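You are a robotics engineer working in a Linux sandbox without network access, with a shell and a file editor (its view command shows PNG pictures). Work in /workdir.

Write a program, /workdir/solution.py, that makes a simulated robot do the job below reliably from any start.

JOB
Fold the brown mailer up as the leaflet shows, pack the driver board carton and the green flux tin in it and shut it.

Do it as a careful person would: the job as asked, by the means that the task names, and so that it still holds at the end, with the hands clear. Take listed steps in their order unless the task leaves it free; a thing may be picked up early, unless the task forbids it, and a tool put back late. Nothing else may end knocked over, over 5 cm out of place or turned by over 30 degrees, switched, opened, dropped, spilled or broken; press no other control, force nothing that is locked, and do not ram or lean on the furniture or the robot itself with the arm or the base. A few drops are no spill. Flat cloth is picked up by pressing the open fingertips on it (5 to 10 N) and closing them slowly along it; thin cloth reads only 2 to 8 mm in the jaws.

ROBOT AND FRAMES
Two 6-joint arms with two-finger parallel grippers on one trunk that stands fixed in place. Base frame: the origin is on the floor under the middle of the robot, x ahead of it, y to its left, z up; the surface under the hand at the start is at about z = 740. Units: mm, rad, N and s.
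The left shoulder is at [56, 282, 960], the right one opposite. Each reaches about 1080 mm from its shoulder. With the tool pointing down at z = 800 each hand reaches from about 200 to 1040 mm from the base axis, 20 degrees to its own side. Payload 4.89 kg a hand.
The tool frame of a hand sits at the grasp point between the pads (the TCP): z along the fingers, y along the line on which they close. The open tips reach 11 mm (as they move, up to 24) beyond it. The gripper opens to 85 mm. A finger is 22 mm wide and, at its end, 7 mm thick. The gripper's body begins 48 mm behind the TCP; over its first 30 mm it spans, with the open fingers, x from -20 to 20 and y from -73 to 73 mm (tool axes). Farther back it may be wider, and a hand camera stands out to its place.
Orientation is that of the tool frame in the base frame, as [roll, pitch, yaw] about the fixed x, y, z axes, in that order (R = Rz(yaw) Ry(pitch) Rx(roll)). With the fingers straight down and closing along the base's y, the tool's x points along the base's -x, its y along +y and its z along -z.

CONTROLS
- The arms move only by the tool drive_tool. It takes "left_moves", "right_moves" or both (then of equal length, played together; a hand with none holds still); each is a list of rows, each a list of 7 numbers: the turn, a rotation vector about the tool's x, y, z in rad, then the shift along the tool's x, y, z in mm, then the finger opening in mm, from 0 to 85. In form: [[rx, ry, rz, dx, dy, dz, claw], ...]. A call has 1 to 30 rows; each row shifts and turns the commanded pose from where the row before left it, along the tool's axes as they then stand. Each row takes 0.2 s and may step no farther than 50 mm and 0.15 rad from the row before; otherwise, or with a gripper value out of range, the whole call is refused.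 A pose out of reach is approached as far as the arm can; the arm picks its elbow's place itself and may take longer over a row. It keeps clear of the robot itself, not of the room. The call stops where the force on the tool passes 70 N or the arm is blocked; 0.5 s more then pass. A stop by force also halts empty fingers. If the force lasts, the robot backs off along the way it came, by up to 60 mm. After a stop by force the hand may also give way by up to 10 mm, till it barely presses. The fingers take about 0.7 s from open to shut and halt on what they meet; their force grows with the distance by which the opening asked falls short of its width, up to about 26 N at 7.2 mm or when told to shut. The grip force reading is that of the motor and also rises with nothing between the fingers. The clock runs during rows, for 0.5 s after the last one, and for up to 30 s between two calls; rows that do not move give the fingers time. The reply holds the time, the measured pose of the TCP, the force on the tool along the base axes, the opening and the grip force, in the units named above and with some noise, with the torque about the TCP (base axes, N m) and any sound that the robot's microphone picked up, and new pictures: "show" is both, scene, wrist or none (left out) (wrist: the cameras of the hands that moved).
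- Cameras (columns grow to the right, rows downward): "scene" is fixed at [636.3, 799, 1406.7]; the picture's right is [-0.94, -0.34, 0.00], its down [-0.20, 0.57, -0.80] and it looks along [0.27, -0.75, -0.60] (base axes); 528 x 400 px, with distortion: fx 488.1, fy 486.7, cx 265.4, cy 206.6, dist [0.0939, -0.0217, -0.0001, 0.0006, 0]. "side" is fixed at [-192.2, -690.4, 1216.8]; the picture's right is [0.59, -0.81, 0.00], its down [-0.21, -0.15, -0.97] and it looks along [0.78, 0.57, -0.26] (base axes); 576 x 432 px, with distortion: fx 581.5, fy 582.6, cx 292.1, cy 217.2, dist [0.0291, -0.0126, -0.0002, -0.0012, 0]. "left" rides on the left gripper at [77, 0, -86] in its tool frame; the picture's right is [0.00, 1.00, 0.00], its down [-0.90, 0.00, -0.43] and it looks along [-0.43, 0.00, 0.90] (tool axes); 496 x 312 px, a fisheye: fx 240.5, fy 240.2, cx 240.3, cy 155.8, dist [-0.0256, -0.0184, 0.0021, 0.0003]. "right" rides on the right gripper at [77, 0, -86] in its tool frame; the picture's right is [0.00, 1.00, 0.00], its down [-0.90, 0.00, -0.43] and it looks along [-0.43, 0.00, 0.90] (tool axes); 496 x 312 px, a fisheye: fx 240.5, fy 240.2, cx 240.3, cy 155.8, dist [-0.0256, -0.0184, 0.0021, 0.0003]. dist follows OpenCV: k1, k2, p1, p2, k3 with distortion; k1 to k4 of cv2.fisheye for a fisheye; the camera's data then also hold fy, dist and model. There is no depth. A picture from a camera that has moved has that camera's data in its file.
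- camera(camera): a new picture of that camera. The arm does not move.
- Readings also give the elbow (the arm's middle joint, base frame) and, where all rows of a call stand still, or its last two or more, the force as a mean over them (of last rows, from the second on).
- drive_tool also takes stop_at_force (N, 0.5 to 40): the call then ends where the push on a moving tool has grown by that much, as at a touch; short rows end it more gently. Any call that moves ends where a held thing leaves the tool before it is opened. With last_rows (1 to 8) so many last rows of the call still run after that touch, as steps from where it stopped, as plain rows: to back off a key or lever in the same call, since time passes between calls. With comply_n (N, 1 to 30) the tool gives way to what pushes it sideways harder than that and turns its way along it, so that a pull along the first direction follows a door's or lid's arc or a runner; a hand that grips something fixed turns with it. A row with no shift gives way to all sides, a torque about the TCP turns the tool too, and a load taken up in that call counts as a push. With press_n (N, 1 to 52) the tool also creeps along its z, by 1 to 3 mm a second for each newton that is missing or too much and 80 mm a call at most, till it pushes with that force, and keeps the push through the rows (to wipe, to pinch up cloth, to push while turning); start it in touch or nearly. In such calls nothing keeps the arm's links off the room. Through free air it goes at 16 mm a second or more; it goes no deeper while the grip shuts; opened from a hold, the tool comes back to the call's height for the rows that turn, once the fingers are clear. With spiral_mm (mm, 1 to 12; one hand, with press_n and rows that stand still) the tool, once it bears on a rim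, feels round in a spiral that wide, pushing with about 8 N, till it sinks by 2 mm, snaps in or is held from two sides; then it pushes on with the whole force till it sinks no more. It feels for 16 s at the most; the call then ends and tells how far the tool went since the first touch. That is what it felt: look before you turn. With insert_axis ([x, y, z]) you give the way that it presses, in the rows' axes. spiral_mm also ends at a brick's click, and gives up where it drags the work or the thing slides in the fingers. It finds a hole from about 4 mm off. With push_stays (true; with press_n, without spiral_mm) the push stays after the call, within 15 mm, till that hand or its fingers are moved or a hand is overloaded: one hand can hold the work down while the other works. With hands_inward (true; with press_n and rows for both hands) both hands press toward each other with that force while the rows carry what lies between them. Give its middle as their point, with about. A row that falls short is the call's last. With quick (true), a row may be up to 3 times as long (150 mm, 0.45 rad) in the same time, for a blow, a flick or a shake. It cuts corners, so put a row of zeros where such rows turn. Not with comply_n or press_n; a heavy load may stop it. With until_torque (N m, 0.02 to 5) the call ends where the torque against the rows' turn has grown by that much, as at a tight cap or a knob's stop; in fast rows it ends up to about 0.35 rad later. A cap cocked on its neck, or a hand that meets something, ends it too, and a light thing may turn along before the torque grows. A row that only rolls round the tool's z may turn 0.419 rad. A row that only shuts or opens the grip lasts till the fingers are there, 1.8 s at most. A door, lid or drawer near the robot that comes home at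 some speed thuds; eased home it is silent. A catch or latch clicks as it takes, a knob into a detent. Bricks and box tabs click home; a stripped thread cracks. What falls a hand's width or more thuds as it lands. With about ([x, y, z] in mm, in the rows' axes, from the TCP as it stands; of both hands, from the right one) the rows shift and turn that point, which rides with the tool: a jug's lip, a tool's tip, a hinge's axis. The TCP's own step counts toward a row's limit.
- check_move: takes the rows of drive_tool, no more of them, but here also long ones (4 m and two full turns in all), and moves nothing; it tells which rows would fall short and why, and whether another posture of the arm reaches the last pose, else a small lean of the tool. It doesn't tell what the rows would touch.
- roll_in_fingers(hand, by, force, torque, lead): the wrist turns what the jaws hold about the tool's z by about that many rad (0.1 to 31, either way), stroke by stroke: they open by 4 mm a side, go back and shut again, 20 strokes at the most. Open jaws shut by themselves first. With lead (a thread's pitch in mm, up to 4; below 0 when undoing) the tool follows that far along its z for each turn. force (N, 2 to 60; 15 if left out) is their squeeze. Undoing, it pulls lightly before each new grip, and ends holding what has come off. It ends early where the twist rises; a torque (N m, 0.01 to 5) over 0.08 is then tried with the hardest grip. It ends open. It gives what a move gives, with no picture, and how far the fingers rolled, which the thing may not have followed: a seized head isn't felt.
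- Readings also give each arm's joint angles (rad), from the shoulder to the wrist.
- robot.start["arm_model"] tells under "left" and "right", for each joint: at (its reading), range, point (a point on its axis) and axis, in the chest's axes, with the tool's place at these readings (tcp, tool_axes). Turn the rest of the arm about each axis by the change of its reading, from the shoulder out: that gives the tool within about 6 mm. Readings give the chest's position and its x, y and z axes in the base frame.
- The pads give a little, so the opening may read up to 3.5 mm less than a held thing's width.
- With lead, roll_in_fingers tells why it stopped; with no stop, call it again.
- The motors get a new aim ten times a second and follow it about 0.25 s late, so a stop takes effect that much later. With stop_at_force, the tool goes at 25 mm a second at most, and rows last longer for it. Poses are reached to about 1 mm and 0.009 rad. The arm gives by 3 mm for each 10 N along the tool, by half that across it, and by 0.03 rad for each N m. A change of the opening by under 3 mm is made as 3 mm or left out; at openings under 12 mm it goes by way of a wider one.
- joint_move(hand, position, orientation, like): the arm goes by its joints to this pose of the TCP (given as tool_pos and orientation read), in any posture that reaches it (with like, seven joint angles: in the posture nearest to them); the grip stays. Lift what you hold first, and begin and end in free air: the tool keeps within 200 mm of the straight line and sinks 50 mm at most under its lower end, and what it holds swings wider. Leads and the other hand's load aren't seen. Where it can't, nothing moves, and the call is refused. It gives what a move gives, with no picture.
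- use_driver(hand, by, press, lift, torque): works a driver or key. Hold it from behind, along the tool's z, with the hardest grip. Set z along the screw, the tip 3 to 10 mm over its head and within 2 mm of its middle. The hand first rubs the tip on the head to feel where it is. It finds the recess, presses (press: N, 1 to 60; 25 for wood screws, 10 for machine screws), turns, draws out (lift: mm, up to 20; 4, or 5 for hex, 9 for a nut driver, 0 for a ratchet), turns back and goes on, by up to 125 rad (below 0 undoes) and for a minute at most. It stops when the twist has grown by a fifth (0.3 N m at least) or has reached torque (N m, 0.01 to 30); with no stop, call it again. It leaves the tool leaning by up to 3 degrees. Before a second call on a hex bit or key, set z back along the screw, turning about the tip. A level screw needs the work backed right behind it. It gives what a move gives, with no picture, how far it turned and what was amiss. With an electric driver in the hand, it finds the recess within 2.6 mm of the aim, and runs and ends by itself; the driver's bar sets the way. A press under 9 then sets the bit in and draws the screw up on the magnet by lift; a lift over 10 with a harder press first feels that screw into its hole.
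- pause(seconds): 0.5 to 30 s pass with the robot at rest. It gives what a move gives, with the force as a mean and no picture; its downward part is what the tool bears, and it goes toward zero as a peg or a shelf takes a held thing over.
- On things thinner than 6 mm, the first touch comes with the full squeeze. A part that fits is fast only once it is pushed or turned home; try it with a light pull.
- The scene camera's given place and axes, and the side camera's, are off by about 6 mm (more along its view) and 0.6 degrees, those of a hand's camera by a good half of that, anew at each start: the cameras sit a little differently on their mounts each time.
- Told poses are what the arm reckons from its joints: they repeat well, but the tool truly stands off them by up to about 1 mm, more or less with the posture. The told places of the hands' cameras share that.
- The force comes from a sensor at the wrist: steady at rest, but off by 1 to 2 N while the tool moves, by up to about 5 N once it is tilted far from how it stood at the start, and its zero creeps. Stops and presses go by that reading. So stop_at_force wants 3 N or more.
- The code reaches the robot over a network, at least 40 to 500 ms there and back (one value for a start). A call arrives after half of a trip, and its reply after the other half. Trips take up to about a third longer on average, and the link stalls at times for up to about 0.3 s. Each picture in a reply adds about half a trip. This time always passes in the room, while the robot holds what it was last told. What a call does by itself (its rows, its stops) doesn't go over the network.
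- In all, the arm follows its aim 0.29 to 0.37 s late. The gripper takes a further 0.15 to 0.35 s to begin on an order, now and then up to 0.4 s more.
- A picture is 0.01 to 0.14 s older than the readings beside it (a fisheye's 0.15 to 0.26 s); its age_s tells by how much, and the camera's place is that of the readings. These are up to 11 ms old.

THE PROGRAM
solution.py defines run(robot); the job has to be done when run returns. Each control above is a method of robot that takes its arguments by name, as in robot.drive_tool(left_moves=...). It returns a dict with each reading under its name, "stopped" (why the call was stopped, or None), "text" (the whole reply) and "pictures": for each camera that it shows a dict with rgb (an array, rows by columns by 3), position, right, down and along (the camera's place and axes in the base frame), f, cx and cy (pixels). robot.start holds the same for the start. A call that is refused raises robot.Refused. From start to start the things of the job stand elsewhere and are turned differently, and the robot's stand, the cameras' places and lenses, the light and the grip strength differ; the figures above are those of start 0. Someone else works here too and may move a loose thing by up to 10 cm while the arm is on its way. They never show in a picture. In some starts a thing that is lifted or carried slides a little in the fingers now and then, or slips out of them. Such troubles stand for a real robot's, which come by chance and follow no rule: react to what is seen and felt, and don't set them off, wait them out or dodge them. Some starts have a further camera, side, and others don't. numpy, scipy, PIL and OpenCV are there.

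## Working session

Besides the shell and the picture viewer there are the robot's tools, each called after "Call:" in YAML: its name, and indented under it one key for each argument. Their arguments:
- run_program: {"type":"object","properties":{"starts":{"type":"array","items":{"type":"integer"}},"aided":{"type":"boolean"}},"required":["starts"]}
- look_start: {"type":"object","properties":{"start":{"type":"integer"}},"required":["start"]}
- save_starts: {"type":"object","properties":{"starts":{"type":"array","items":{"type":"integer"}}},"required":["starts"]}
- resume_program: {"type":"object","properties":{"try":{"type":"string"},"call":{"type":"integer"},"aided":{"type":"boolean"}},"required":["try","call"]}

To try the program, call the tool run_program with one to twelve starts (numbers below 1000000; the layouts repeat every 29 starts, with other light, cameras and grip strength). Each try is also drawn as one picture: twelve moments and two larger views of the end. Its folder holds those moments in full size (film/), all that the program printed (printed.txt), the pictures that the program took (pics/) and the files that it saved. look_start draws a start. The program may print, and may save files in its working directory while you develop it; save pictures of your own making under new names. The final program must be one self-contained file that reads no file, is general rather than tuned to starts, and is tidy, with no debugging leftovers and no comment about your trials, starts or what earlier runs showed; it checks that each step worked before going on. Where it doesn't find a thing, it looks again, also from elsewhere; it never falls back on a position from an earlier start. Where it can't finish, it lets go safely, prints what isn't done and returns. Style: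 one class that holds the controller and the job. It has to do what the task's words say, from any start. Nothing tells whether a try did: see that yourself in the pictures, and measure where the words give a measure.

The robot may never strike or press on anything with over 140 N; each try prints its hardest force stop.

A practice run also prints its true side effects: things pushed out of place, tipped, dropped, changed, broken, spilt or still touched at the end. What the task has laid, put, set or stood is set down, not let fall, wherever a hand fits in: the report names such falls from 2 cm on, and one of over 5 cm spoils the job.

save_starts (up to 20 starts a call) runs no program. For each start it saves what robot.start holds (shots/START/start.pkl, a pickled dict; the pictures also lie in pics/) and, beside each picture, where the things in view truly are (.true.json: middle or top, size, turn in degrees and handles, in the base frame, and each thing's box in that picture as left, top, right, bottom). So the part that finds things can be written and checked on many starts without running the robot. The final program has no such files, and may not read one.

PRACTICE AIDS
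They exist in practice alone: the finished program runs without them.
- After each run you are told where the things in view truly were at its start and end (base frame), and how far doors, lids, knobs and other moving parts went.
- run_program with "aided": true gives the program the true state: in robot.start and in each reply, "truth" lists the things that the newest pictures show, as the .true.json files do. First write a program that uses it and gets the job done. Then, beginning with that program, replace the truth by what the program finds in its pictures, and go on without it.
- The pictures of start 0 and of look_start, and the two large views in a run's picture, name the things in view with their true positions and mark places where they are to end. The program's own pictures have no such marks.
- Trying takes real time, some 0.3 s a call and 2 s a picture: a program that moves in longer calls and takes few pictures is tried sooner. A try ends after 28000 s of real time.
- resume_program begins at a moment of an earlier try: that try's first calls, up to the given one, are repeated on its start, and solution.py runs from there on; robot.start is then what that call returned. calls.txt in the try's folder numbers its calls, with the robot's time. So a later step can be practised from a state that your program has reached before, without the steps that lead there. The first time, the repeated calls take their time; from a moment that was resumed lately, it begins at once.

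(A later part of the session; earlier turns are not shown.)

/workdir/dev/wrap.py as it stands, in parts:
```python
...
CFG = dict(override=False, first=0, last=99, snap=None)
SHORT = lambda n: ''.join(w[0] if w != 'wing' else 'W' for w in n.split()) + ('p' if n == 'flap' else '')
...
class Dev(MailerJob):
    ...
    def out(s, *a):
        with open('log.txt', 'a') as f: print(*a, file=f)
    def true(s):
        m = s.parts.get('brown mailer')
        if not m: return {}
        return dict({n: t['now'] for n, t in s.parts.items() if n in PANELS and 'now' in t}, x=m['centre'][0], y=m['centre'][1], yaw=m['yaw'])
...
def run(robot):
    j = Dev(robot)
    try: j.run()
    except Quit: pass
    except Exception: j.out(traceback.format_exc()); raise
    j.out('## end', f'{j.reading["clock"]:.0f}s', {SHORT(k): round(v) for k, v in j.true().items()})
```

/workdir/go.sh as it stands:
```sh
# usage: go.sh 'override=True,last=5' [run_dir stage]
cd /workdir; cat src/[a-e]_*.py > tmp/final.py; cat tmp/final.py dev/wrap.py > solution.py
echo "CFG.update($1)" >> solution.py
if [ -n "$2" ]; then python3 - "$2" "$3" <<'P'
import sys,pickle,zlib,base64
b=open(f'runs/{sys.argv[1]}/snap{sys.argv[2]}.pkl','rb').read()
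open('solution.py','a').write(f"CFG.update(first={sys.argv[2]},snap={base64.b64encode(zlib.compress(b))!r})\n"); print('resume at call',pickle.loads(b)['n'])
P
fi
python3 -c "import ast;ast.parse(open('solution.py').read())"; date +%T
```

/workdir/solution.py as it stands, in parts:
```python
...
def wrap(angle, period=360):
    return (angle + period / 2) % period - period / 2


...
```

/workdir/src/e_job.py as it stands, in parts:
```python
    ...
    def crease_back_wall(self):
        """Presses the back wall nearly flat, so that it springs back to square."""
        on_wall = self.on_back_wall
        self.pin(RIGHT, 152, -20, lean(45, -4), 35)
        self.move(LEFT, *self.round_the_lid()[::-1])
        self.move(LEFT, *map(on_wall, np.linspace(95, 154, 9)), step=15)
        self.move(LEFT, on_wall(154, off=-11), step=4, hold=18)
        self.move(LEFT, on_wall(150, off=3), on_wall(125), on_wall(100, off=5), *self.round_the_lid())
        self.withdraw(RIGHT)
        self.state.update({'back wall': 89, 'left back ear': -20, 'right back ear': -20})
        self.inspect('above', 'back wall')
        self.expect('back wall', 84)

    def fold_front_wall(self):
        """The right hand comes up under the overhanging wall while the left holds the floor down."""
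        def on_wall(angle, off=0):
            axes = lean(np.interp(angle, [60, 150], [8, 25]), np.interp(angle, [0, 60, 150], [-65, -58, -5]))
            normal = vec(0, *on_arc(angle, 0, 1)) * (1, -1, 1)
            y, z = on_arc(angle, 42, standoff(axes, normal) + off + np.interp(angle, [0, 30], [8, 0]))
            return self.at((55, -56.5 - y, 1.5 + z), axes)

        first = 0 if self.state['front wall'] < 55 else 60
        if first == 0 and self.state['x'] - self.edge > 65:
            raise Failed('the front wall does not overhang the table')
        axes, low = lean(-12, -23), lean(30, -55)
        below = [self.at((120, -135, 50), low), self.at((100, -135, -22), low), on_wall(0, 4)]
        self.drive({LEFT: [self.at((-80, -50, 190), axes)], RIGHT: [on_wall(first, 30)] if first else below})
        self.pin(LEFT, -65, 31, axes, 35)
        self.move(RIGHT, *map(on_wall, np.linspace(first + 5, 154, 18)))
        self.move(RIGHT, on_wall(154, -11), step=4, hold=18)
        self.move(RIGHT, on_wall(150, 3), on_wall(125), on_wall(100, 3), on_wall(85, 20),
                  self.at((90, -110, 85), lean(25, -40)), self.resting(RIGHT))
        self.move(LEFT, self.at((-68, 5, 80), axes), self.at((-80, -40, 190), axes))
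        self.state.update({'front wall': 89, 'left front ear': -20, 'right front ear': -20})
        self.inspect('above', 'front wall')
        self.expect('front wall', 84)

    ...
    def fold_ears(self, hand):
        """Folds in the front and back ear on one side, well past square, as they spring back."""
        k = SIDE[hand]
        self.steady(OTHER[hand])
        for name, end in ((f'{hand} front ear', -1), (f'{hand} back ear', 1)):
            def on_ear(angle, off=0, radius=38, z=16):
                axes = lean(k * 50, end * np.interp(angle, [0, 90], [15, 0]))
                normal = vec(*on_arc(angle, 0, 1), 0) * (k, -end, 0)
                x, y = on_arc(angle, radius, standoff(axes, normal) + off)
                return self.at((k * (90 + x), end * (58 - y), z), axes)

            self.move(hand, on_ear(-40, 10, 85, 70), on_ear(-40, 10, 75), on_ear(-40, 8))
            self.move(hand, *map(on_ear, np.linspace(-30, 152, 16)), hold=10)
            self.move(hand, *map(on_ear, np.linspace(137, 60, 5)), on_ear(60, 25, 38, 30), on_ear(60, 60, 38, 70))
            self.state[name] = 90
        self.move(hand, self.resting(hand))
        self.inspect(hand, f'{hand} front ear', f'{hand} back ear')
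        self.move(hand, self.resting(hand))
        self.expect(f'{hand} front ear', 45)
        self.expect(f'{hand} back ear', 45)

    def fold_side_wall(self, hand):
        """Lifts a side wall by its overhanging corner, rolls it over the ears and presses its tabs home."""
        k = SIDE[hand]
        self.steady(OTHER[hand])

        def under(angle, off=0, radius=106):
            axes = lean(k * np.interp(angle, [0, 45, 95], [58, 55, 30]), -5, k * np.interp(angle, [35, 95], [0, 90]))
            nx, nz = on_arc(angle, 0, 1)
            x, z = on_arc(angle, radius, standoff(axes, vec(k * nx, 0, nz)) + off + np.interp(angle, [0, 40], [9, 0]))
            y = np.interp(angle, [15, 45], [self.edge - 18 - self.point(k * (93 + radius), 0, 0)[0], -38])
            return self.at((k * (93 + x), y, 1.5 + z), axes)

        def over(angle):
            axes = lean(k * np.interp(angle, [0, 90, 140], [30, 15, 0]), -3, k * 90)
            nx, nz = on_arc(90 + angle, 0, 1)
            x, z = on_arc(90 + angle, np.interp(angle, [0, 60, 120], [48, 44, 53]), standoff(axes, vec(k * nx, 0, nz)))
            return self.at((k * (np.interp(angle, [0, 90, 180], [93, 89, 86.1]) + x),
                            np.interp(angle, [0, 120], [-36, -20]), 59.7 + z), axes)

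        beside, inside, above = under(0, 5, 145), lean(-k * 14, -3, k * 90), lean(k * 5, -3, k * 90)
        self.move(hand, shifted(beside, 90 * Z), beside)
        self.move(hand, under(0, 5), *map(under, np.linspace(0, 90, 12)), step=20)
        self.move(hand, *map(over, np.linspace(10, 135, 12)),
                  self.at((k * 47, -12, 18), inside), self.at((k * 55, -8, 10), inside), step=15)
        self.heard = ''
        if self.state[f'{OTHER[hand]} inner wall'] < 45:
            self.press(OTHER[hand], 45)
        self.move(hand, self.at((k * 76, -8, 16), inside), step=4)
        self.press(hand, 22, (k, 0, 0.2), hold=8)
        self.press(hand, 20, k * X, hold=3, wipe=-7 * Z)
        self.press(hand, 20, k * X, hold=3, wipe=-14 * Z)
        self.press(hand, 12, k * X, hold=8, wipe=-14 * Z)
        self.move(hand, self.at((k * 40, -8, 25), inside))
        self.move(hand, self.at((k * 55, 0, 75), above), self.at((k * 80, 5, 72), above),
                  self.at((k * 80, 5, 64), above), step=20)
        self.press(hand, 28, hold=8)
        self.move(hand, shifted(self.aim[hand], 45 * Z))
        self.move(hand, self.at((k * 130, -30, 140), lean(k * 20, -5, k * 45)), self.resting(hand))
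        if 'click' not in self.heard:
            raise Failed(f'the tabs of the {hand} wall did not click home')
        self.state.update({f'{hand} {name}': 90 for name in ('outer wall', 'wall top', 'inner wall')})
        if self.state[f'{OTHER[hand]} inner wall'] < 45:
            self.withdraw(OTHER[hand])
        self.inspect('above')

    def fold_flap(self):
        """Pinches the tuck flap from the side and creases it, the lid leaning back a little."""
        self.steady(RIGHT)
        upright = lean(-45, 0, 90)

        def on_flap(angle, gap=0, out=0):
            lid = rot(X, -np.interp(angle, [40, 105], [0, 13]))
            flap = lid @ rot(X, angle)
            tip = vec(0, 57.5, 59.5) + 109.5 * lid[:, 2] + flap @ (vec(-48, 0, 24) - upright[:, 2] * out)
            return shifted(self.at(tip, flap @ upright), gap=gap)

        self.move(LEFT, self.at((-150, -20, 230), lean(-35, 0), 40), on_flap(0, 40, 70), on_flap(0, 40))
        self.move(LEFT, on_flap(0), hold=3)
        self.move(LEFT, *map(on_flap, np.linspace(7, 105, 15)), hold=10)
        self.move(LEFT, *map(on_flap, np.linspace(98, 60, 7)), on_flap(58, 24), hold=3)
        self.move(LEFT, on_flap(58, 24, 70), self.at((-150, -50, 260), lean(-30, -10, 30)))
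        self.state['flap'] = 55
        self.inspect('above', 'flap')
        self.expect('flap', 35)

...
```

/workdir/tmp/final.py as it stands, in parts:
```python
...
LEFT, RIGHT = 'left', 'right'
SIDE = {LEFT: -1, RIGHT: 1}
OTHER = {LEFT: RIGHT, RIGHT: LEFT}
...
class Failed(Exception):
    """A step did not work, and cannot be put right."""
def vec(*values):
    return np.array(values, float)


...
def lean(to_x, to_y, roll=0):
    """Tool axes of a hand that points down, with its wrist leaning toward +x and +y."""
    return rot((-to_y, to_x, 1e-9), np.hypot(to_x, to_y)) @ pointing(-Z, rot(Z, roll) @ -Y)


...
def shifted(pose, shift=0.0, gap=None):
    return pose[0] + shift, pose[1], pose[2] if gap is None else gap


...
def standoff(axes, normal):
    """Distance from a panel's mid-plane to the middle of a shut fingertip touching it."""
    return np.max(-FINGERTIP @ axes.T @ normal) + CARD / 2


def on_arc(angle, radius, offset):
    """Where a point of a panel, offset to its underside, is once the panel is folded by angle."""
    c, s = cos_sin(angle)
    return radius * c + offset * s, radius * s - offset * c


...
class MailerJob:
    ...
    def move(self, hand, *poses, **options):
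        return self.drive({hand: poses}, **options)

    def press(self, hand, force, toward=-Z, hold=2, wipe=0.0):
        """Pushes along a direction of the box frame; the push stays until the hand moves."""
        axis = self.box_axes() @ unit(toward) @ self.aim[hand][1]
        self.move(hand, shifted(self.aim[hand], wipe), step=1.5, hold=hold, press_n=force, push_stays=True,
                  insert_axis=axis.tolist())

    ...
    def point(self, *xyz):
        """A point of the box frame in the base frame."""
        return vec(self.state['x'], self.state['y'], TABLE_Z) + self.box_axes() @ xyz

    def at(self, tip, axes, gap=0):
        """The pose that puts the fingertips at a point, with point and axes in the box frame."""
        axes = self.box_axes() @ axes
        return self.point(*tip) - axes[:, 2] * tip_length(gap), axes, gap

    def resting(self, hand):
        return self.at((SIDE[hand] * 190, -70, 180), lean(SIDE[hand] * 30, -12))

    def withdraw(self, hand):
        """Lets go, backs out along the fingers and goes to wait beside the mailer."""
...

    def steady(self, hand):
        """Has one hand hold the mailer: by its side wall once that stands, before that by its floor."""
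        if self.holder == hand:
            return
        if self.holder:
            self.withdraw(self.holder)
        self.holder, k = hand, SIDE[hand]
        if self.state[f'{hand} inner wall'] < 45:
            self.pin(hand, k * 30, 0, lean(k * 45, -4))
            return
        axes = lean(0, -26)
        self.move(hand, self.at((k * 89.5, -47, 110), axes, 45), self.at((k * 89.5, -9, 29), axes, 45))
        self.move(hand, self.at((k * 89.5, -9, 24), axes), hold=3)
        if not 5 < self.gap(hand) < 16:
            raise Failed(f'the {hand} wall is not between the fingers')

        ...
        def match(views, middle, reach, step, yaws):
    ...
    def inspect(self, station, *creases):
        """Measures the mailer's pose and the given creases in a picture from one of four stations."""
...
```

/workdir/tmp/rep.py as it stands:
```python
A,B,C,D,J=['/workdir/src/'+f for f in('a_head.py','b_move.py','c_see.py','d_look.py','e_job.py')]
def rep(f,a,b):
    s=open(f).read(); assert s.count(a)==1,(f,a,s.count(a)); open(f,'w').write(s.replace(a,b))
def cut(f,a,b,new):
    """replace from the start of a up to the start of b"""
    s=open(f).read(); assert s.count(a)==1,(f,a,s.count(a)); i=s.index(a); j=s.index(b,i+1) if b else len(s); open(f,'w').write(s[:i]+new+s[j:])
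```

```bash
cd /workdir && python3 - <<'P'
import sys; sys.path.insert(0,'tmp')
from rep import *
cut(J,"        self.press(hand, 20, k * X, hold=3, wipe=-7 * Z)","        self.move(hand, self.at((k * 40, -8, 25), inside))","""        self.press(hand, 20, k * X, hold=12, wipe=-10 * Z)
""")
rep(J,"""np.linspace(95, 154, 9)), step=15)
        self.move(LEFT, on_wall(154, off=-11), step=4, hold=18)
        self.move(LEFT, on_wall(150, off=3),""","""np.linspace(95, 161, 10)), step=15)
        self.move(LEFT, on_wall(161, off=-12), step=4, hold=15)
        self.move(LEFT, on_wall(150, off=3),""")
rep(J,"""np.linspace(first + 5, 154, 18)))
        self.move(RIGHT, on_wall(154, -11), step=4, hold=18)""","""np.linspace(first + 5, 160, 18)))
        self.move(RIGHT, on_wall(160, -11), step=4, hold=15)""")
rep(J,"""on_ear(-40, 10, 85, 70), on_ear(-40, 10, 75), on_ear(-40, 8))
            self.move(hand, *map(on_ear, np.linspace(-30, 152, 16)), hold=10)""","""on_ear(-55, 10, 85, 70), on_ear(-55, 10, 75), on_ear(-55, 8))
            self.move(hand, *map(on_ear, np.linspace(-45, 152, 17)), hold=10)""")
P
./go.sh 'override=True,once=1,tol=2' 036_start13 3;  timeout 500 python3 dev/dry2.py 28 fold_ears 2>&1 | cut -c1-170| tail -20
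```

```text
resume at call 52
15:35:58
    pin:343 l (3.2, 'pad/base', '10/10') 
    pin:344 l (3.2, 'pad/base', '1/3') 
    fold_ears:933 r (-1.4, 'pad/rfe', '4/27') 
    fold_ears:934 r (6.5, 'pad/row', '5/8') 
    fold_ears:933 r (-1.4, 'pad/rbe', '4/27') 
    fold_ears:934 r (6.3, 'pad/row', '5/8') 
    steady:335 r (9.9, 'rest/fw', '8/8') 
    steady:336 r (-0.0, 'pad/row', '1/4') 
    fold_ears:933 l (-1.4, 'pad/lfe', '4/27') 
    fold_ears:934 l (6.6, 'pad/low', '5/8') 
    fold_ears:933 l (-1.4, 'pad/lbe', '5/27') 
    fold_ears:934 l (6.8, 'pad/low', '5/8') 
The mailer is folded, packed and shut.
28 dry 213 calls 573 s [('tin', 'r', 22.0), ('ton', 'r', 36), ('ton', 'r', 36), ('ton', 'r', 22.0), ('tin', 'r', 22.0), ('tin', 'r', 22.0)]
```

Call:
resume_program:
  try: "036_start13"
  call: 52
  aided: true

```text
start 13: the program ran to its end; ended at 261 s after 50 calls; force stops 0; side effects: mailer is still touched; picture: runs/040_start13/film.png
truly, at the start (base frame, mm): brown mailer middle [758.0, 60.0, 741.0], turned -76.0 degrees; driver board carton middle [760.0, -244.0, 748.0], turned -66.0 degrees; brown mailer inside top [762.0, 61.0, 743.0], turned -76.0 degrees; green flux tin middle [908.0, -137.0, 748.0], turned 143.0 degrees; duster middle [750.0, -376.0, 757.0], its own corners [[815.0, -286.0, 741.0], [850.0, -381.0, 746.0], [680.0, -388.0, 749.0], [695.0, -299.0, 741.0]], 25% lying open; green wax stick middle [940.0, -340.0, 775.0], turned -90.0 degrees; blue polishing block middle [940.0, -410.0, 766.0], turned -90.0 degrees; brown mailer left front ear middle [648.0, 150.0, 741.0], turned to -0.0 degrees (shut 90.0, open 0.0); brown mailer right inner wall middle [804.0, -121.0, 741.0], turned to 0.0 degrees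 (shut 90.0, open 0.0); brown mailer left wall top middle [720.0, 210.0, 741.0], turned to 0.0 degrees (shut 90.0, open 0.0); brown mailer left inner wall middle [712.0, 241.0, 741.0], turned to 0.0 degrees (shut 90.0, open 0.0); brown mailer left outer wall middle [728.0, 178.0, 741.0], turned to -0.0 degrees (shut 90.0, open 0.0); dusting brush middle [1000.0, -300.0, 776.0], turned -90.0 degrees; brown mailer right wall top middle [796.0, -90.0, 741.0], turned to 0.0 degrees (shut 90.0, open 0.0); orange oil bottle middle [1005.0, -370.0, 780.0], turned -90.0 degrees; brown mailer right front ear middle [704.0, -72.0, 741.0], turned to -0.0 degrees (shut 90.0, open 0.0)
truly, at the end (base frame, mm): brown mailer middle [664.0, 183.0, 741.0], turned -89.0 degrees; driver board carton middle [760.0, -244.0, 748.0], turned -66.0 degrees; brown mailer inside top [668.0, 184.0, 743.0], turned -89.0 degrees; green flux tin middle [908.0, -137.0, 748.0], turned 143.0 degrees; brown mailer front wall middle [603.0, 183.0, 770.0], turned to 82.5 degrees (shut 90.0, open 0.0); brown mailer left outer wall middle [662.0, 306.0, 741.0], turned to 0.1 degrees (shut 90.0, open 0.0); brown mailer back wall middle [724.0, 184.0, 770.0], turned to 82.2 degrees (shut 90.0, open 0.0); brown mailer left back ear middle [731.0, 298.0, 768.0], turned to -20.6 degrees (shut 90.0, open 0.0); brown mailer left front ear middle [589.0, 293.0, 767.0], turned to -31.5 degrees (shut 90.0, open 0.0); brown mailer left wall top middle [661.0, 338.0, 742.0], turned to 0.1 degrees (shut 90.0, open 0.0); brown mailer lid middle [735.0, 185.0, 854.0], turned to 0.7 degrees (shut 90.0, open 0.0); brown mailer left lid wing middle [733.0, 288.0, 854.0], turned to 0.0 degrees (shut 90.0, open 0.0);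 brown mailer left inner wall middle [661.0, 370.0, 742.0], turned to -0.0 degrees (shut 90.0, open 0.0); brown mailer right back ear middle [701.0, 91.0, 772.0], turned to 81.7 degrees (shut 90.0, open 0.0); brown mailer right front ear middle [629.0, 89.0, 772.0], turned to 81.2 degrees (shut 90.0, open 0.0); brown mailer right outer wall middle [665.0, 68.0, 760.0], turned to 40.3 degrees (shut 90.0, open 0.0)
truly, parts that move: brown mailer left front ear turns from 90 (shut) to 0 (open) degrees: -0 at the start, -62.3 to -0 on the way, -31.5 at the end; brown mailer right inner wall turns from 90 (shut) to 0 (open) degrees: 0 at the start, 0 to 117.9 on the way, 68.4 at the end; brown mailer left wall top turns from 90 (shut) to 0 (open) degrees: 0 at the start, 0 to 0.1 on the way, 0.1 at the end; brown mailer left inner wall turns from 90 (shut) to 0 (open) degrees: 0 at the start, 0 to 0 on the way, -0 at the end; brown mailer left outer wall turns from 90 (shut) to 0 (open) degrees: -0 at the start, -0 to 0.3 on the way, 0.1 at the end; brown mailer right wall top turns from 90 (shut) to 0 (open) degrees: 0 at the start, -1.2 to 64.4 on the way, 35.2 at the end; brown mailer right front ear turns from 90 (shut) to 0 (open) degrees: -0 at the start, -58.2 to 147.6 on the way, 81.2 at the end; brown mailer right outer wall turns from 90 (shut) to 0 (open) degrees: -0 at the start, -0.1 to 90.3 on the way, 40.3 at the end
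```

```bash
cd /workdir; cat > lg3.sh <<'E'
# lg3.sh run from to : compact log, showing only the deviations that changed
python3 - "$@" <<'P'
import sys,re
a,b=int(sys.argv[2]),int(sys.argv[3]); on=False; prev={}
for l in open(f'/workdir/runs/{sys.argv[1]}/log.txt'):
    m=re.match(r'## (\d+) ',l)
    if m: on=a<=int(m[1])<=b
    if not on: continue
    if l.startswith('  '):
        d=dict(re.findall(r' ([a-zA-Z]+)=(-?\d+)',l))
        l=re.sub(r' ([a-zA-Z]+)=(-?\d+)',lambda m:'' if m[1] in prev and abs(int(prev[m[1]])-int(m[2]))<2 else m[0],l)
        prev={k:(prev[k] if k in prev and abs(int(prev[k])-int(v))<2 else v) for k,v in d.items()}
        l=re.sub(r' [LR]F\(-?[0-3] -?[0-3] -?[0-3]\)','',l); l=re.sub(r'F\(-?[0-2] -?[0-2] -?[0-2]\)','',l)
        l=re.sub(r' \d+s ',' ',l,1); l=re.sub(r'[a-z_]*([a-z_]{4}:)',r'\1',l,1).strip()
    print(l.rstrip()[:170])
P
E
chmod +x lg3.sh; ./lg3.sh 040_start13 3 7 | grep -v -E "draw:|look:"
```

```text
## 3 crease_back_wall call 0 125s
1 pin:343 R(151 -19 12)g0 box(0 0 1)0.0
2 pin:344 R(151 -19 6)g0F(0 -3 26) box(0 0 2)0.0
3 wall:866 L(37 84 47)g0 RF(1 -5 36) box(0 0 2)0.0 bw=83
4 wall:867 L(36 21 34)g0F(0 12 17) RF(-0 -4 35) box(-1 -3 2)1.0 bw=142 lbe=-8 rbe=-8
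5 wall:868 L(36 16 25)g0F(1 4 25) RF(-1 -3 35) box(-1 -3 1)1.0 bw=154 lbe=-45 rbe=-45
6 wall:869 L(-129 67 301)g0 RF(-2 -2 35) box(-1 -3 2)1.0 bw=88 rbe=-21
# look 1.00 {'bw': 89} E=47 box(1 -3 2)1.0
## 4 fold_front_wall call 10 151s
11 wall:888 L(-79 -52 190)g0 R(55 -98 -25)g0F(-5 2 3) box(0 0 2)0.0
12 pin:343 L(-63 29 13)g0 RF(-4 2 3) box(0 0 2)0.0
13 pin:344 L(-63 29 6)g0F(-0 -5 24) RF(-5 1 3) box(0 0 1)0.0
14 wall:890 LF(3 0 34) R(55 -21 31)g0F(0 -9 12) box(1 5 1)2.0 fw=143 lfe=-16 rfe=-16
15 wall:891 LF(3 0 34) R(54 -15 22)g0F(-1 -4 14) box(1 5 1)2.0 fw=156 lfe=-62 rfe=-58
16 wall:892 LF(4 -1 35) R(190 -70 181)g0 box(1 5 1)2.0 fw=88 lfe=-32 rfe=-30
17 wall:894 L(-79 -39 173)g0 box(-0 4 1)2.0
# look 1.00 {'fw': 89} E=44 box(-0 4 1)2.0 lfe=-32 rfe=-30
## 5 pull_to_edge call 19 177s
20 edge:913 L(-31 -59 31)g50 box(0 0 1)0.0
21 edge:914 L(-30 -56 31)g3 box(1 -0 2)0.0
22 arry:904 L(-30 -56 31)g3 box(0 1 2)0.0 bw=84
23 edge:916 L(-31 -56 32)g30 box(1 1 1)0.0
24 edge:917 L(-61 -40 131)g30 box(1 1 1)0.0
# look 1.00 {} E=26 box(1 1 1)0.0 bw=84 lfe=-32 rfe=-30
## 6 fold_ears_right call 26 192s
27 pin:343 L(-30 1 13)g0 box(0 0 1)0.0
28 pin:344 L(-30 1 6)g0F(2 -6 29) box(0 0 1)0.0
29 ears:932 LF(3 -6 30) R(90 -104 16)g0 box(0 0 1)0.0
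30 ears:933 LF(2 -5 30) R(63 -27 17)g0 box(-1 0 1)0.0 fw=84 rfe=148
31 ears:934 LF(2 -4 30) R(170 -59 71)g0 box(-1 0 1)0.0 rfe=81
32 ears:932 LF(2 -4 30) R(91 106 16)g0 box(-1 1 1)0.0
33 ears:933 LF(2 -4 30) R(63 29 17)g0 box(-1 1 1)0.0 bw=82 rbe=148
34 ears:934 LF(2 -3 30) R(171 61 70)g0 box(-1 1 1)0.0 rbe=82
35 ears:936 LF(2 -2 29) R(190 -70 181)g0 box(-1 1 1)0.0
# look 1.00 {'rfe': 90, 'rbe': 90} E=27 box(-1 1 1)0.0 fw=84 bw=82 lfe=-32 rfe=81 rbe=82
38 ears:938 LF(2 -2 29) R(190 -69 181)g0 box(0 0 1)0.0
## 7 fold_side_wall_right call 38 227s
39 wall:962 LF(2 -2 29) R(238 -45 -28)g0F(-3 2 1) box(0 0 1)0.0
40 wall:963 LF(1 0 29) R(106 -37 108)g0 box(0 2 1)1.0 fw=82 rfe=88 row=84 rwt=6 riw=5
41 wall:964 LF(2 1 29) R(56 -8 11)g0 box(0 2 1)1.0 rbe=89 row=88 rwt=64 riw=95
42 wall:968 L(-30 2 6)g0F(4 -3 44) box(0 2 1)1.0
43 wall:969 LF(4 -3 45) R(75 -8 16)g0F(-6 2 1) box(0 2 1)1.0 rfe=90 row=90 rwt=62 riw=117
44 wall:970 LF(8 -3 46) R(77 -9 16)g0F(-21 2 -1) box(1 1 1)1.0
45 wall:971 LF(9 -1 45) R(77 -8 15)g0F(-21 2 11) box(2 1 1)1.0 rwt=64 riw=115
46 wall:972 LF(7 -0 45) R(48 -8 18)g0 box(2 1 1)1.0 row=87 rwt=49 riw=97
47 wall:973 LF(6 -1 45) R(81 6 64)g0 box(2 1 1)1.0 row=42 rwt=35 riw=68
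48 wall:975 LF(6 0 44) R(80 5 21)g0F(-1 -4 10) box(2 2 1)1.0 row=30 rwt=40 riw=85
49 wall:976 LF(6 -0 44) R(81 5 59)g0 box(2 2 1)1.0 row=40 rwt=35 riw=68
50 wall:977 LF(6 -0 44) R(189 -70 180)g0 box(2 2 1)1.0
# FAILED Failed('the tabs of the right wall did not click home')
## end 261s {'lfe': -32, 'riw': 68, 'lwt': 0, 'liw': 0, 'low': 0, 'rwt': 35, 'rfe': 81, 'row': 40, 'lbe': -21, 'fw': 82, 'bw': 82, 'rbe': 82, 'l': 1, 'rW': 0, 'lW': 0, 'f<stdin>:12: DeprecationWarning: 'count' is passed as positional argument
```

```bash
cd /workdir && sed -i 's/l=re.sub(r. \\d+s .,. .,l,1)/l=re.sub(r" \\d+s "," ",l,count=1)/; s/,l,1).strip()/,l,count=1).strip()/' lg3.sh && python3 - <<'P'
import sys; sys.path.insert(0,'tmp')
from rep import *
rep(J,"""np.linspace(95, 161, 10)), step=15)
        self.move(LEFT, on_wall(161, off=-12), step=4, hold=15)""","""np.linspace(95, 155, 9)), step=15)
        self.move(LEFT, on_wall(155, off=-11), step=4, hold=12)""")
rep(J,"""np.linspace(first + 5, 160, 18)))
        self.move(RIGHT, on_wall(160, -11), step=4, hold=15)""","""np.linspace(first + 5, 154, 18)))
        self.move(RIGHT, on_wall(154, -11), step=4, hold=12)""")
rep(J,"""on_ear(-55, 10, 85, 70), on_ear(-55, 10, 75), on_ear(-55, 8))
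            self.move(hand, *map(on_ear, np.linspace(-45, 152, 17)), hold=10)""","""on_ear(-45, 10, 85, 70), on_ear(-45, 10, 75), on_ear(-45, 8))
            self.move(hand, *map(on_ear, np.linspace(-35, 152, 16)), hold=10)""")
cut(J,"    def fold_side_wall","    def fold_flap",'''    def fold_side_wall(self, hand):
        """Lifts a side wall by its overhanging corner, rolls it over the ears and presses its tabs home."""
        k, creases = SIDE[hand], [f'{hand} {name}' for name in ('outer wall', 'wall top', 'inner wall')]
        first, grip = (20, 45) if self.state[creases[0]] > 20 else (0, 106)
        self.steady(OTHER[hand])

        def under(angle, off=0, out=0):
            axes = lean(k * np.interp(angle, [0, 60, 90], [58, 55, 35]), -5, k * np.interp(angle, [30, 75], [0, 90]))
            nx, nz = on_arc(angle, 0, 1)
            radius = np.interp(angle, [55, 90], [grip, 62]) + out
            x, z = on_arc(angle, radius, standoff(axes, vec(k * nx, 0, nz)) + off + np.interp(angle, [0, 40], [9, 0]))
            y = np.interp(angle, [15, 45], [self.edge - 18 - self.point(k * (93 + radius), 0, 0)[0], -38])
            return self.at((k * (93 + x), y, 1.5 + z), axes)

        def on_top(x, z, outward=5, y=-20):
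            return self.at((k * x, y, z), lean(k * outward, -3, k * 90))

        def over(angle):
            outward = np.interp(angle, [90, 140], [10, 0])
            nx, nz = on_arc(90 + angle, 0, 1)
            x, z = on_arc(90 + angle, np.interp(angle, [85, 120], [40, 53]), standoff(lean(outward, -3, 90), vec(nx, 0, nz)))
            return on_top(88 + x, 59.7 + z, outward)

        beside = under(first, 5, 40)
        self.move(hand, shifted(beside, 90 * Z), beside)
        self.state.update(zip(creases, (39, 34, 52)))
        self.move(hand, under(first, 5), *map(under, np.linspace(first, 90, 13)), step=20)
        self.move(hand, on_top(94, 67, 30, -32), on_top(80, 65, 8, -25), step=5)
        self.press(hand, 18, hold=6)
        self.move(hand, on_top(70, 65, 8), *map(over, np.linspace(88, 135, 6)),
                  on_top(47, 18, -14, -12), on_top(55, 10, -14, -8), step=15)
        self.heard = ''
        if not self.stands(OTHER[hand]):
            self.press(OTHER[hand], 45)
        self.move(hand, on_top(76, 16, -14, -8), step=4)
        self.press(hand, 22, (k, 0, 0.2), hold=8)
        self.press(hand, 20, k * X, hold=8, wipe=-10 * Z)
        self.move(hand, on_top(40, 25, -14, -8))
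        self.move(hand, on_top(55, 75, y=0), on_top(80, 72, y=5), on_top(80, 64, y=5), step=20)
        self.press(hand, 28, hold=8)
        self.move(hand, shifted(self.aim[hand], 45 * Z))
        self.move(hand, self.at((k * 130, -30, 140), lean(k * 20, -5, k * 45)), self.resting(hand))
        if 'click' not in self.heard:
            raise Failed(f'the tabs of the {hand} wall did not click home')
        self.state.update(dict.fromkeys(creases, 90))
        if not self.stands(OTHER[hand]):
            self.withdraw(OTHER[hand])
        self.inspect('above')

''')
rep(B,"        if self.state[f'{hand} inner wall'] < 45:","        if not self.stands(hand):")
rep(B,"    def steady(self","""    def stands(self, side):
        return self.state[f'{side} outer wall'] > 75

    def steady(self""")
P
./go.sh 'override=True,once=1,tol=2' 036_start13 7;  timeout 500 python3 dev/dry2.py 28 fold_side_wall 2>&1 | cut -c1-170| tail -30
```

```text
resume at call 90
16:00:44
    fold_side_wall:969 r (1.4, 'table', '7/7') 
    fold_side_wall:971 r (-1.5, 'pad/riw', '27/27') 
    fold_side_wall:972 r (-1.5, 'pad/riw', '1/8') 
    fold_side_wall:973 r (5.0, 'pad/rfe', '1/7') 
    fold_side_wall:974 r (4.3, 'pad/base', '12/12') 16
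    fold_side_wall:978 l (3.2, 'pad/base', '1/3') 22
    fold_side_wall:979 r (1.8, 'pad/rfe', '6/6') 25
    fold_side_wall:980 r (1.8, 'pad/rfe', '1/9') 
    fold_side_wall:981 r (0.3, 'pad/base', '7/15') 
    fold_side_wall:982 r (8.0, 'rest/l', '1/2') 11
    fold_side_wall:983 r (-1.2, 'rest/l', '4/6') 
    fold_side_wall:984 r (-1.1, 'rest/l', '1/9') 
    fold_side_wall:985 r (-1.5, 'rest/tf', '2/2') 
    fold_side_wall:986 r (8.0, 'rest/tf', '1/14') 
    fold_side_wall:969 l (1.2, 'table', '7/7') 
    fold_side_wall:971 l (-1.5, 'pad/liw', '26/27') 
    fold_side_wall:972 l (-1.5, 'pad/liw', '1/8') 
    fold_side_wall:973 l (6.6, 'pad/lfe', '1/7') 
    fold_side_wall:974 l (4.2, 'pad/base', '12/12') 1
    fold_side_wall:979 l (1.8, 'pad/lfe', '6/6') 4
    fold_side_wall:980 l (1.8, 'pad/lfe', '1/9') 22
    fold_side_wall:981 l (0.2, 'pad/base', '7/15') 21
    fold_side_wall:982 l (8.0, 'rest/l', '1/2') 2
    fold_side_wall:983 l (-1.2, 'rest/l', '4/6') 19
    fold_side_wall:984 l (-1.1, 'rest/l', '1/9') 
    fold_side_wall:985 l (-1.5, 'rest/tf', '2/2') 
    fold_side_wall:986 l (8.0, 'rest/tf', '1/14') 
The mailer is folded, packed and shut.
28 dry 217 calls 578 s [('tin', 'r', 22.0), ('ton', 'r', 36), ('ton', 'r', 36), ('ton', 'r', 22.0), ('tin', 'r', 22.0), ('tin', 'r', 22.0)]
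```

```bash
cd /workdir && python3 - <<'P'
import sys; sys.path.insert(0,'tmp')
from rep import *
rep(J,"self.edge - 18 - self.point","self.edge - 21 - self.point")
rep(J,"on_top(55, 75, y=0), on_top(80, 72, y=5), on_top(80, 64, y=5)","on_top(55, 75, y=-8), on_top(80, 72, y=-6), on_top(80, 64, y=-6)")
P
./go.sh 'override=True,once=1,tol=2' 036_start13 7
```

```text
resume at call 90
16:01:23
```

Call:
resume_program:
  try: "036_start13"
  call: 90
  aided: true

```text
start 13: the program ran to its end; ended at 265 s after 14 calls; force stops 0; side effects: mailer is still touched; picture: runs/041_start13/film.png
truly, at the start (base frame, mm): brown mailer middle [758.0, 60.0, 741.0], turned -76.0 degrees; driver board carton middle [760.0, -244.0, 748.0], turned -66.0 degrees; brown mailer inside top [762.0, 61.0, 743.0], turned -76.0 degrees; green flux tin middle [908.0, -137.0, 748.0], turned 143.0 degrees; duster middle [750.0, -376.0, 757.0], its own corners [[815.0, -286.0, 741.0], [850.0, -381.0, 746.0], [680.0, -388.0, 749.0], [695.0, -299.0, 741.0]], 25% lying open; green wax stick middle [940.0, -340.0, 775.0], turned -90.0 degrees; blue polishing block middle [940.0, -410.0, 766.0], turned -90.0 degrees; brown mailer left front ear middle [648.0, 150.0, 741.0], turned to -0.0 degrees (shut 90.0, open 0.0); brown mailer right inner wall middle [804.0, -121.0, 741.0], turned to 0.0 degrees (shut 90.0, open 0.0); brown mailer left wall top middle [720.0, 210.0, 741.0], turned to 0.0 degrees (shut 90.0, open 0.0); brown mailer left inner wall middle [712.0, 241.0, 741.0], turned to 0.0 degrees (shut 90.0, open 0.0); brown mailer left outer wall middle [728.0, 178.0, 741.0], turned to -0.0 degrees (shut 90.0, open 0.0); dusting brush middle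 [1000.0, -300.0, 776.0], turned -90.0 degrees; brown mailer right wall top middle [796.0, -90.0, 741.0], turned to 0.0 degrees (shut 90.0, open 0.0); orange oil bottle middle [1005.0, -370.0, 780.0], turned -90.0 degrees; brown mailer right front ear middle [704.0, -72.0, 741.0], turned to -0.0 degrees (shut 90.0, open 0.0)
truly, at the end (base frame, mm): brown mailer middle [663.0, 182.0, 741.0], turned -89.0 degrees; driver board carton middle [760.0, -244.0, 748.0], turned -66.0 degrees; brown mailer inside top [667.0, 182.0, 743.0], turned -89.0 degrees; green flux tin middle [908.0, -137.0, 748.0], turned 143.0 degrees; brown mailer left outer wall middle [662.0, 305.0, 742.0], turned to 0.6 degrees (shut 90.0, open 0.0); brown mailer front wall middle [602.0, 182.0, 770.0], turned to 81.6 degrees (shut 90.0, open 0.0); brown mailer back wall middle [723.0, 183.0, 770.0], turned to 81.7 degrees (shut 90.0, open 0.0); brown mailer left back ear middle [728.0, 297.0, 768.0], turned to -13.5 degrees (shut 90.0, open 0.0); brown mailer left front ear middle [592.0, 295.0, 767.0], turned to -21.0 degrees (shut 90.0, open 0.0); brown mailer left wall top middle [661.0, 337.0, 742.0], turned to 0.1 degrees (shut 90.0, open 0.0); brown mailer lid middle [735.0, 183.0, 853.0], turned to 0.7 degrees (shut 90.0, open 0.0); brown mailer left lid wing middle [734.0, 286.0, 854.0], turned to 0.0 degrees (shut 90.0, open 0.0); brown mailer left inner wall middle [661.0, 369.0, 742.0], turned to -0.0 degrees (shut 90.0, open 0.0); brown mailer right front ear middle [627.0, 89.0, 772.0], turned to 83.6 degrees (shut 90.0, open 0.0); brown mailer right back ear middle [700.0, 89.0, 772.0], turned to 82.0 degrees (shut 90.0, open 0.0); brown mailer right outer wall middle [664.0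, 67.0, 760.0], turned to 40.5 degrees (shut 90.0, open 0.0)
truly, parts that move: brown mailer left front ear turns from 90 (shut) to 0 (open) degrees: -0 at the start, -21 to -0 on the way, -21 at the end; brown mailer right inner wall turns from 90 (shut) to 0 (open) degrees: 0 at the start, 0 to 122.3 on the way, 69.7 at the end; brown mailer left wall top turns from 90 (shut) to 0 (open) degrees: 0 at the start, 0 to 0.1 on the way, 0.1 at the end; brown mailer left inner wall turns from 90 (shut) to 0 (open) degrees: 0 at the start, 0 to 0 on the way, -0 at the end; brown mailer left outer wall turns from 90 (shut) to 0 (open) degrees: -0 at the start, -0 to 0.7 on the way, 0.6 at the end; brown mailer right wall top turns from 90 (shut) to 0 (open) degrees: 0 at the start, -0.8 to 76.2 on the way, 39.3 at the end; brown mailer right front ear turns from 90 (shut) to 0 (open) degrees: -0 at the start, -0 to 120.9 on the way, 83.6 at the end; brown mailer front wall turns from 90 (shut) to 0 (open) degrees: 82.1 at the start, 78.9 to 82.1 on the way, 81.6 at the end
```

```bash
cd /workdir; ./lg3.sh 041_start13 7 16 | grep -v -E "draw:|look:"
```

```text
## 7 fold_side_wall_right call 0 229s
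1 wall:969 LF(2 -3 29) R(238 -47 -27)g0 box(0 1 1)0.0 fw=82 bw=81 lbe=-14
2 wall:971 LF(3 1 28) R(105 -38 65)g0 box(0 2 1)0.0 rfe=89 rbe=89 row=88 rwt=4 riw=2
3 wall:972 LF(3 0 30) R(81 -25 68)g0F(4 -0 4) box(0 2 1)0.0 rfe=121 rbe=114 row=94 rwt=56 riw=9
4 wall:973 LF(2 1 30) R(80 -25 62)g0F(2 -3 18) box(0 2 1)0.0 rfe=110 rbe=107 rwt=76 riw=4
5 wall:974 LF(2 -1 29) R(52 -10 5)g0F(-8 -4 8) box(0 2 1)0.0 fw=79 bw=79 rfe=89 rbe=89 row=89 rwt=56 riw=97
6 wall:978 L(-31 2 6)g0F(4 -2 44) RF(-8 -4 7) box(0 2 1)0.0
7 wall:979 LF(13 -2 47) R(71 -9 6)g0F(-23 1 -14) box(3 2 2)0.0 t1 riw=115
8 wall:980 LF(13 -1 46) R(79 -8 11)g0F(-21 1 -9) box(3 2 1)1.0 fw=81 bw=81 riw=122
9 wall:981 LF(13 0 45) R(79 -8 10)g0F(-20 -2 10) box(4 3 1)1.0 rwt=61 riw=119
10 wall:982 LF(13 -0 45) R(48 -8 18)g0 box(4 3 1)1.0 row=87 rwt=53 riw=92
11 wall:983 LF(12 -1 45) R(80 -5 64)g0 box(3 3 1)1.0 rwt=40 riw=70
12 wall:984 LF(11 1 44) R(79 -4 26)g0F(0 -1 19) box(3 3 1)1.0 row=34 rwt=43 riw=80
13 wall:985 LF(10 -0 45) R(80 -5 60)g0 box(3 3 1)1.0 rwt=39 riw=70
14 wall:986 LF(10 0 45) R(190 -71 180)g0 box(3 3 1)1.0
# FAILED Failed('the tabs of the right wall did not click home')
## end 265s {'lfe': -21, 'riw': 70, 'lwt': 0, 'liw': 0, 'low': 1, 'rwt': 39, 'rfe': 84, 'row': 40, 'lbe': -14, 'fw': 82, 'bw': 82, 'rbe': 82, 'l': 1, 'rW': 0, 'lW': 0, 'f
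```

```bash
cd /workdir && python3 - <<'P'
import sys; sys.path.insert(0,'tmp')
from rep import *
cut(J,"        first, grip = (20, 45)","        self.heard = ''\n        if not self.stands",'''        first, second, grips = (20, 60, (45, 66)) if self.state[creases[0]] > 20 else (0, 10, (106, 106))
        self.steady(OTHER[hand])

        def under(angle, off=0, out=0):
            axes = lean(k * np.interp(angle, [0, 45, 95], [58, 55, 30]), -5, k * np.interp(angle, [35, 95], [0, 90]))
            nx, nz = on_arc(angle, 0, 1)
            radius = np.interp(angle, [55, 90], grips) + out
            x, z = on_arc(angle, radius, standoff(axes, vec(k * nx, 0, nz)) + off + np.interp(angle, [0, 40], [9, 0]))
            y = np.interp(angle, [15, 45], [self.edge - 21 - self.point(k * (93 + radius), 0, 0)[0], -38])
            return self.at((k * (93 + x), y, 1.5 + z), axes)

        def on_top(x, z, outward=5, y=-20):
            return self.at((k * x, y, z), lean(k * outward, -3, k * 90))

        def over(angle):
            outward = np.interp(angle, [0, 90, 140], [30, 15, 0])
            nx, nz = on_arc(90 + angle, 0, 1)
            x, z = on_arc(90 + angle, np.interp(angle, [0, 60, 120], [48, 44, 53]),
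                          standoff(lean(outward, -3, 90), vec(nx, 0, nz)))
            return on_top(np.interp(angle, [0, 90, 180], [93, 89, 86.1]) + x, 59.7 + z, outward,
                          np.interp(angle, [0, 120], [-36, -20]))

        if not self.stands(OTHER[hand]):
            self.square_walls(hand)
        beside = under(first, 5, 40)
        self.move(hand, shifted(beside, 90 * Z), beside)
        self.state.update(zip(creases, (39, 34, 52)))
        self.move(hand, under(first, 5), *map(under, np.linspace(first, 90, 12)), step=20)
        self.move(hand, *map(over, np.linspace(second, 135, 12)), on_top(47, 18, -14, -12), on_top(55, 10, -14, -8), step=15)
''')
rep(J,"    def fold_side_wall",'''    def square_walls(self, hand):
        """Presses the folded ears down, which sets the front and back wall upright again."""
        for y in (-35, 35):
            def on_ear(z):
                return self.at((SIDE[hand] * 94, y, z), lean(SIDE[hand] * 5, -8))

            self.move(hand, on_ear(100), on_ear(66))
            self.move(hand, on_ear(52), on_ear(52), on_ear(66), step=3)
            self.move(hand, on_ear(100))

    def fold_side_wall''')
P
./go.sh 'override=True,once=1,tol=2' 036_start13 7;  timeout 500 python3 dev/dry2.py 28 square_walls 2>&1 | cut -c1-170| tail -30
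```

```text
resume at call 90
16:06:30
    square_walls:951 r (6.7, 'pad/rfe', '5/5') 
    square_walls:952 r (-0.5, 'pad/rfe', '4/11') 
    square_walls:951 r (4.9, 'rest/l', '3/3') 
    square_walls:952 r (-1.0, 'rest/rlW', '5/11') 
    square_walls:953 r (8.0, 'rest/tf', '1/1') 
The mailer is folded, packed and shut.
28 dry 219 calls 580 s [('tin', 'r', 22.0), ('ton', 'r', 36), ('ton', 'r', 36), ('ton', 'r', 22.0), ('tin', 'r', 22.0), ('tin', 'r', 22.0)]
```

```bash
cd /workdir && python3 - <<'P'
import sys; sys.path.insert(0,'tmp')
from rep import *
rep(J,"for y in (-35, 35):","for y, to_y in ((-33, -2), (35, -18)):")
rep(J,"lean(SIDE[hand] * 5, -8))","lean(SIDE[hand] * 5, to_y))")
P
./go.sh 'override=True,once=1,tol=2' 036_start13 7;  timeout 500 python3 dev/dry2.py 28 square_walls 2>&1 | cut -c1-170| tail -30
```

```text
resume at call 90
16:06:57
    square_walls:951 r (7.8, 'pad/rfe', '5/5') 
    square_walls:952 r (-0.5, 'pad/rfe', '4/11') 
    square_walls:951 r (6.0, 'pad/rbe', '4/4') 
    square_walls:952 r (-0.6, 'pad/rbe', '4/11') 
The mailer is folded, packed and shut.
28 dry 219 calls 580 s [('tin', 'r', 22.0), ('ton', 'r', 36), ('ton', 'r', 36), ('ton', 'r', 22.0), ('tin', 'r', 22.0), ('tin', 'r', 22.0)]
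```

Call:
resume_program:
  try: "036_start13"
  call: 90
  aided: true

```text
start 13: the program ran to its end; ended at 272 s after 18 calls; force stops 0; side effects: mailer is still touched; picture: runs/042_start13/film.png
truly, at the start (base frame, mm): brown mailer middle [758.0, 60.0, 741.0], turned -76.0 degrees; driver board carton middle [760.0, -244.0, 748.0], turned -66.0 degrees; brown mailer inside top [762.0, 61.0, 743.0], turned -76.0 degrees; green flux tin middle [908.0, -137.0, 748.0], turned 143.0 degrees; duster middle [750.0, -376.0, 757.0], its own corners [[815.0, -286.0, 741.0], [850.0, -381.0, 746.0], [680.0, -388.0, 749.0], [695.0, -299.0, 741.0]], 25% lying open; green wax stick middle [940.0, -340.0, 775.0], turned -90.0 degrees; blue polishing block middle [940.0, -410.0, 766.0], turned -90.0 degrees; brown mailer left front ear middle [648.0, 150.0, 741.0], turned to -0.0 degrees (shut 90.0, open 0.0); brown mailer right inner wall middle [804.0, -121.0, 741.0], turned to 0.0 degrees (shut 90.0, open 0.0); brown mailer left wall top middle [720.0, 210.0, 741.0], turned to 0.0 degrees (shut 90.0, open 0.0); brown mailer left inner wall middle [712.0, 241.0, 741.0], turned to 0.0 degrees (shut 90.0, open 0.0); brown mailer left outer wall middle [728.0, 178.0, 741.0], turned to -0.0 degrees (shut 90.0, open 0.0); dusting brush middle [1000.0, -300.0, 776.0], turned -90.0 degrees; brown mailer right wall top middle [796.0, -90.0, 741.0], turned to 0.0 degrees (shut 90.0, open 0.0); orange oil bottle middle [1005.0, -370.0, 780.0], turned -90.0 degrees; brown mailer right front ear middle [704.0, -72.0, 741.0], turned to -0.0 degrees (shut 90.0, open 0.0)
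truly, at the end (base frame, mm): brown mailer middle [662.0, 184.0, 741.0], turned -89.0 degrees; driver board carton middle [760.0, -244.0, 748.0], turned -66.0 degrees; brown mailer inside top [666.0, 184.0, 743.0], turned -89.0 degrees; green flux tin middle [908.0, -137.0, 748.0], turned 143.0 degrees; brown mailer front wall middle [602.0, 184.0, 770.0], turned to 82.6 degrees (shut 90.0, open 0.0); brown mailer left outer wall middle [661.0, 307.0, 741.0], turned to 0.1 degrees (shut 90.0, open 0.0); brown mailer back wall middle [723.0, 185.0, 770.0], turned to 82.6 degrees (shut 90.0, open 0.0); brown mailer left back ear middle [727.0, 299.0, 768.0], turned to -13.5 degrees (shut 90.0, open 0.0); brown mailer left front ear middle [592.0, 297.0, 768.0], turned to -21.0 degrees (shut 90.0, open 0.0); brown mailer left wall top middle [661.0, 339.0, 742.0], turned to 0.1 degrees (shut 90.0, open 0.0); brown mailer lid middle [733.0, 185.0, 854.0], turned to 0.8 degrees (shut 90.0, open 0.0); brown mailer left lid wing middle [732.0, 288.0, 855.0], turned to 0.0 degrees (shut 90.0, open 0.0); brown mailer left inner wall middle [660.0, 371.0, 742.0], turned to -0.0 degrees (shut 90.0, open 0.0); brown mailer right front ear middle [628.0, 91.0, 772.0], turned to 83.6 degrees (shut 90.0, open 0.0); brown mailer right back ear middle [699.0, 91.0, 772.0], turned to 82.0 degrees (shut 90.0, open 0.0); brown mailer right outer wall middle [664.0, 68.0, 760.0], turned to 39.7 degrees (shut 90.0, open 0.0)
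truly, parts that move: brown mailer left front ear turns from 90 (shut) to 0 (open) degrees: -0 at the start, -21 to -0 on the way, -21 at the end; brown mailer right inner wall turns from 90 (shut) to 0 (open) degrees: 0 at the start, 0 to 111.5 on the way, 64.5 at the end; brown mailer left wall top turns from 90 (shut) to 0 (open) degrees: 0 at the start, 0 to 0.1 on the way, 0.1 at the end; brown mailer left inner wall turns from 90 (shut) to 0 (open) degrees: 0 at the start, 0 to 0 on the way, -0 at the end; brown mailer left outer wall turns from 90 (shut) to 0 (open) degrees: -0 at the start, -0 to 0.2 on the way, 0.1 at the end; brown mailer right wall top turns from 90 (shut) to 0 (open) degrees: 0 at the start, -0.8 to 75.6 on the way, 40.7 at the end; brown mailer right front ear turns from 90 (shut) to 0 (open) degrees: -0 at the start, -0 to 89.8 on the way, 83.6 at the end; brown mailer front wall turns from 90 (shut) to 0 (open) degrees: 82.1 at the start, 82 to 82.6 on the way, 82.6 at the end
```

```bash
cd /workdir; ./lg3.sh 042_start13 7 16 | grep -v -E "draw:|look:"
```

```text
## 7 fold_side_wall_right call 0 229s
1 alls:951 LF(1 -3 29) R(94 -33 68)g0 box(0 1 1)0.0 fw=82 bw=81 lbe=-14
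2 alls:952 LF(2 -3 29) R(94 -33 67)g0 box(0 1 1)0.0
3 alls:953 LF(2 -3 29) R(95 -33 101)g0 box(0 1 1)0.0
4 alls:951 LF(2 -3 29) R(94 35 68)g0 box(0 1 1)0.0
5 alls:952 LF(2 -3 29) R(94 35 68)g0 box(0 1 1)0.0
6 alls:953 LF(2 -2 29) R(94 35 101)g0 box(0 1 1)0.0
7 wall:983 LF(2 -3 29) R(239 -48 -27)g0 box(0 1 1)0.0
8 wall:985 LF(1 -0 28) R(105 -39 109)g0 box(0 2 1)1.0 rfe=88 row=85 rwt=6 riw=5
9 wall:986 LF(3 0 31) R(55 -8 12)g0F(-1 -1 3) box(0 2 1)1.0 rbe=89 row=88 rwt=76 riw=82
10 wall:989 L(-31 2 6)g0F(4 -3 44) box(0 2 1)1.0
11 wall:990 LF(4 -3 45) R(74 -9 18)g0F(-6 0 -0) box(0 2 1)1.0 rfe=90 row=90 rwt=70 riw=108
12 wall:991 LF(7 -2 45) R(76 -9 18)g0F(-20 2 -4) box(1 2 1)1.0 rwt=68 riw=112
13 wall:992 LF(8 -0 44) R(77 -9 16)g0F(-19 -1 11) box(1 2 1)1.0 rwt=70 riw=110
14 wall:993 LF(7 -0 44) R(48 -8 18)g0 box(1 2 1)1.0 row=87 rwt=58 riw=89
15 wall:994 LF(6 -1 45) R(80 -6 63)g0 box(1 2 1)1.0 rwt=41 riw=64
16 wall:995 LF(6 0 44) R(79 -5 25)g0F(1 -0 18) box(1 2 1)1.0 row=31 rwt=47 riw=79
17 wall:996 LF(6 -1 44) R(80 -6 59)g0 box(1 2 1)1.0 bw=83 rwt=41 riw=64
18 wall:997 LF(5 -0 44) R(191 -69 180)g0 box(1 2 1)1.0
# FAILED Failed('the tabs of the right wall did not click home')
## end 272s {'lfe': -21, 'riw': 64, 'lwt': 0, 'liw': 0, 'low': 0, 'rwt': 41, 'rfe': 84, 'row': 40, 'lbe': -14, 'fw': 83, 'bw': 83, 'rbe': 82, 'l': 1, 'rW': 0, 'lW': 0, 'f
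```

```bash
cd /workdir && python3 - <<'P'
import sys; sys.path.insert(0,'tmp')
from rep import *
rep('/workdir/dev/wrap.py',"    try: j.run()","    try: exp(j) if CFG.get('exp') else j.run()")
P
cat > tmp/x1.py <<'E'
def exp(s):
    def show(t): u=s.true(); s.out('#',t,{SHORT(k):u[k] for k in('front wall','back wall','right front ear','right back ear','right wall top','right inner wall','right outer wall')})
    show('start')
    for y,to_y in ((-33,-2),(35,-18)):
        on=lambda z:s.at((94,y,z),lean(5,to_y))
        s.move(RIGHT,on(100),on(66))
        for z in (56,52,48):
            s.move(RIGHT,on(z),step=3,hold=3); show(z)
        s.move(RIGHT,on(66),step=2); show('up')
        s.move(RIGHT,on(100),hold=20); show('later')
    on=lambda y,z=48:s.at((50,y,z),lean(10,-35))
    s.move(RIGHT,s.at((94,-90,110),lean(10,-35)),on(-90),on(-74))
    for y in (-66,-60,-54):
        s.move(RIGHT,on(y),step=3,hold=3); show(y)
    s.move(RIGHT,on(-80),step=2); show('off')
    s.move(RIGHT,on(-90),hold=20); show('later')
E
./go.sh 'override=True,once=1,tol=2,exp=1' 036_start13 7; cat tmp/x1.py >> solution.py
```

```text
resume at call 90
16:11:05
```

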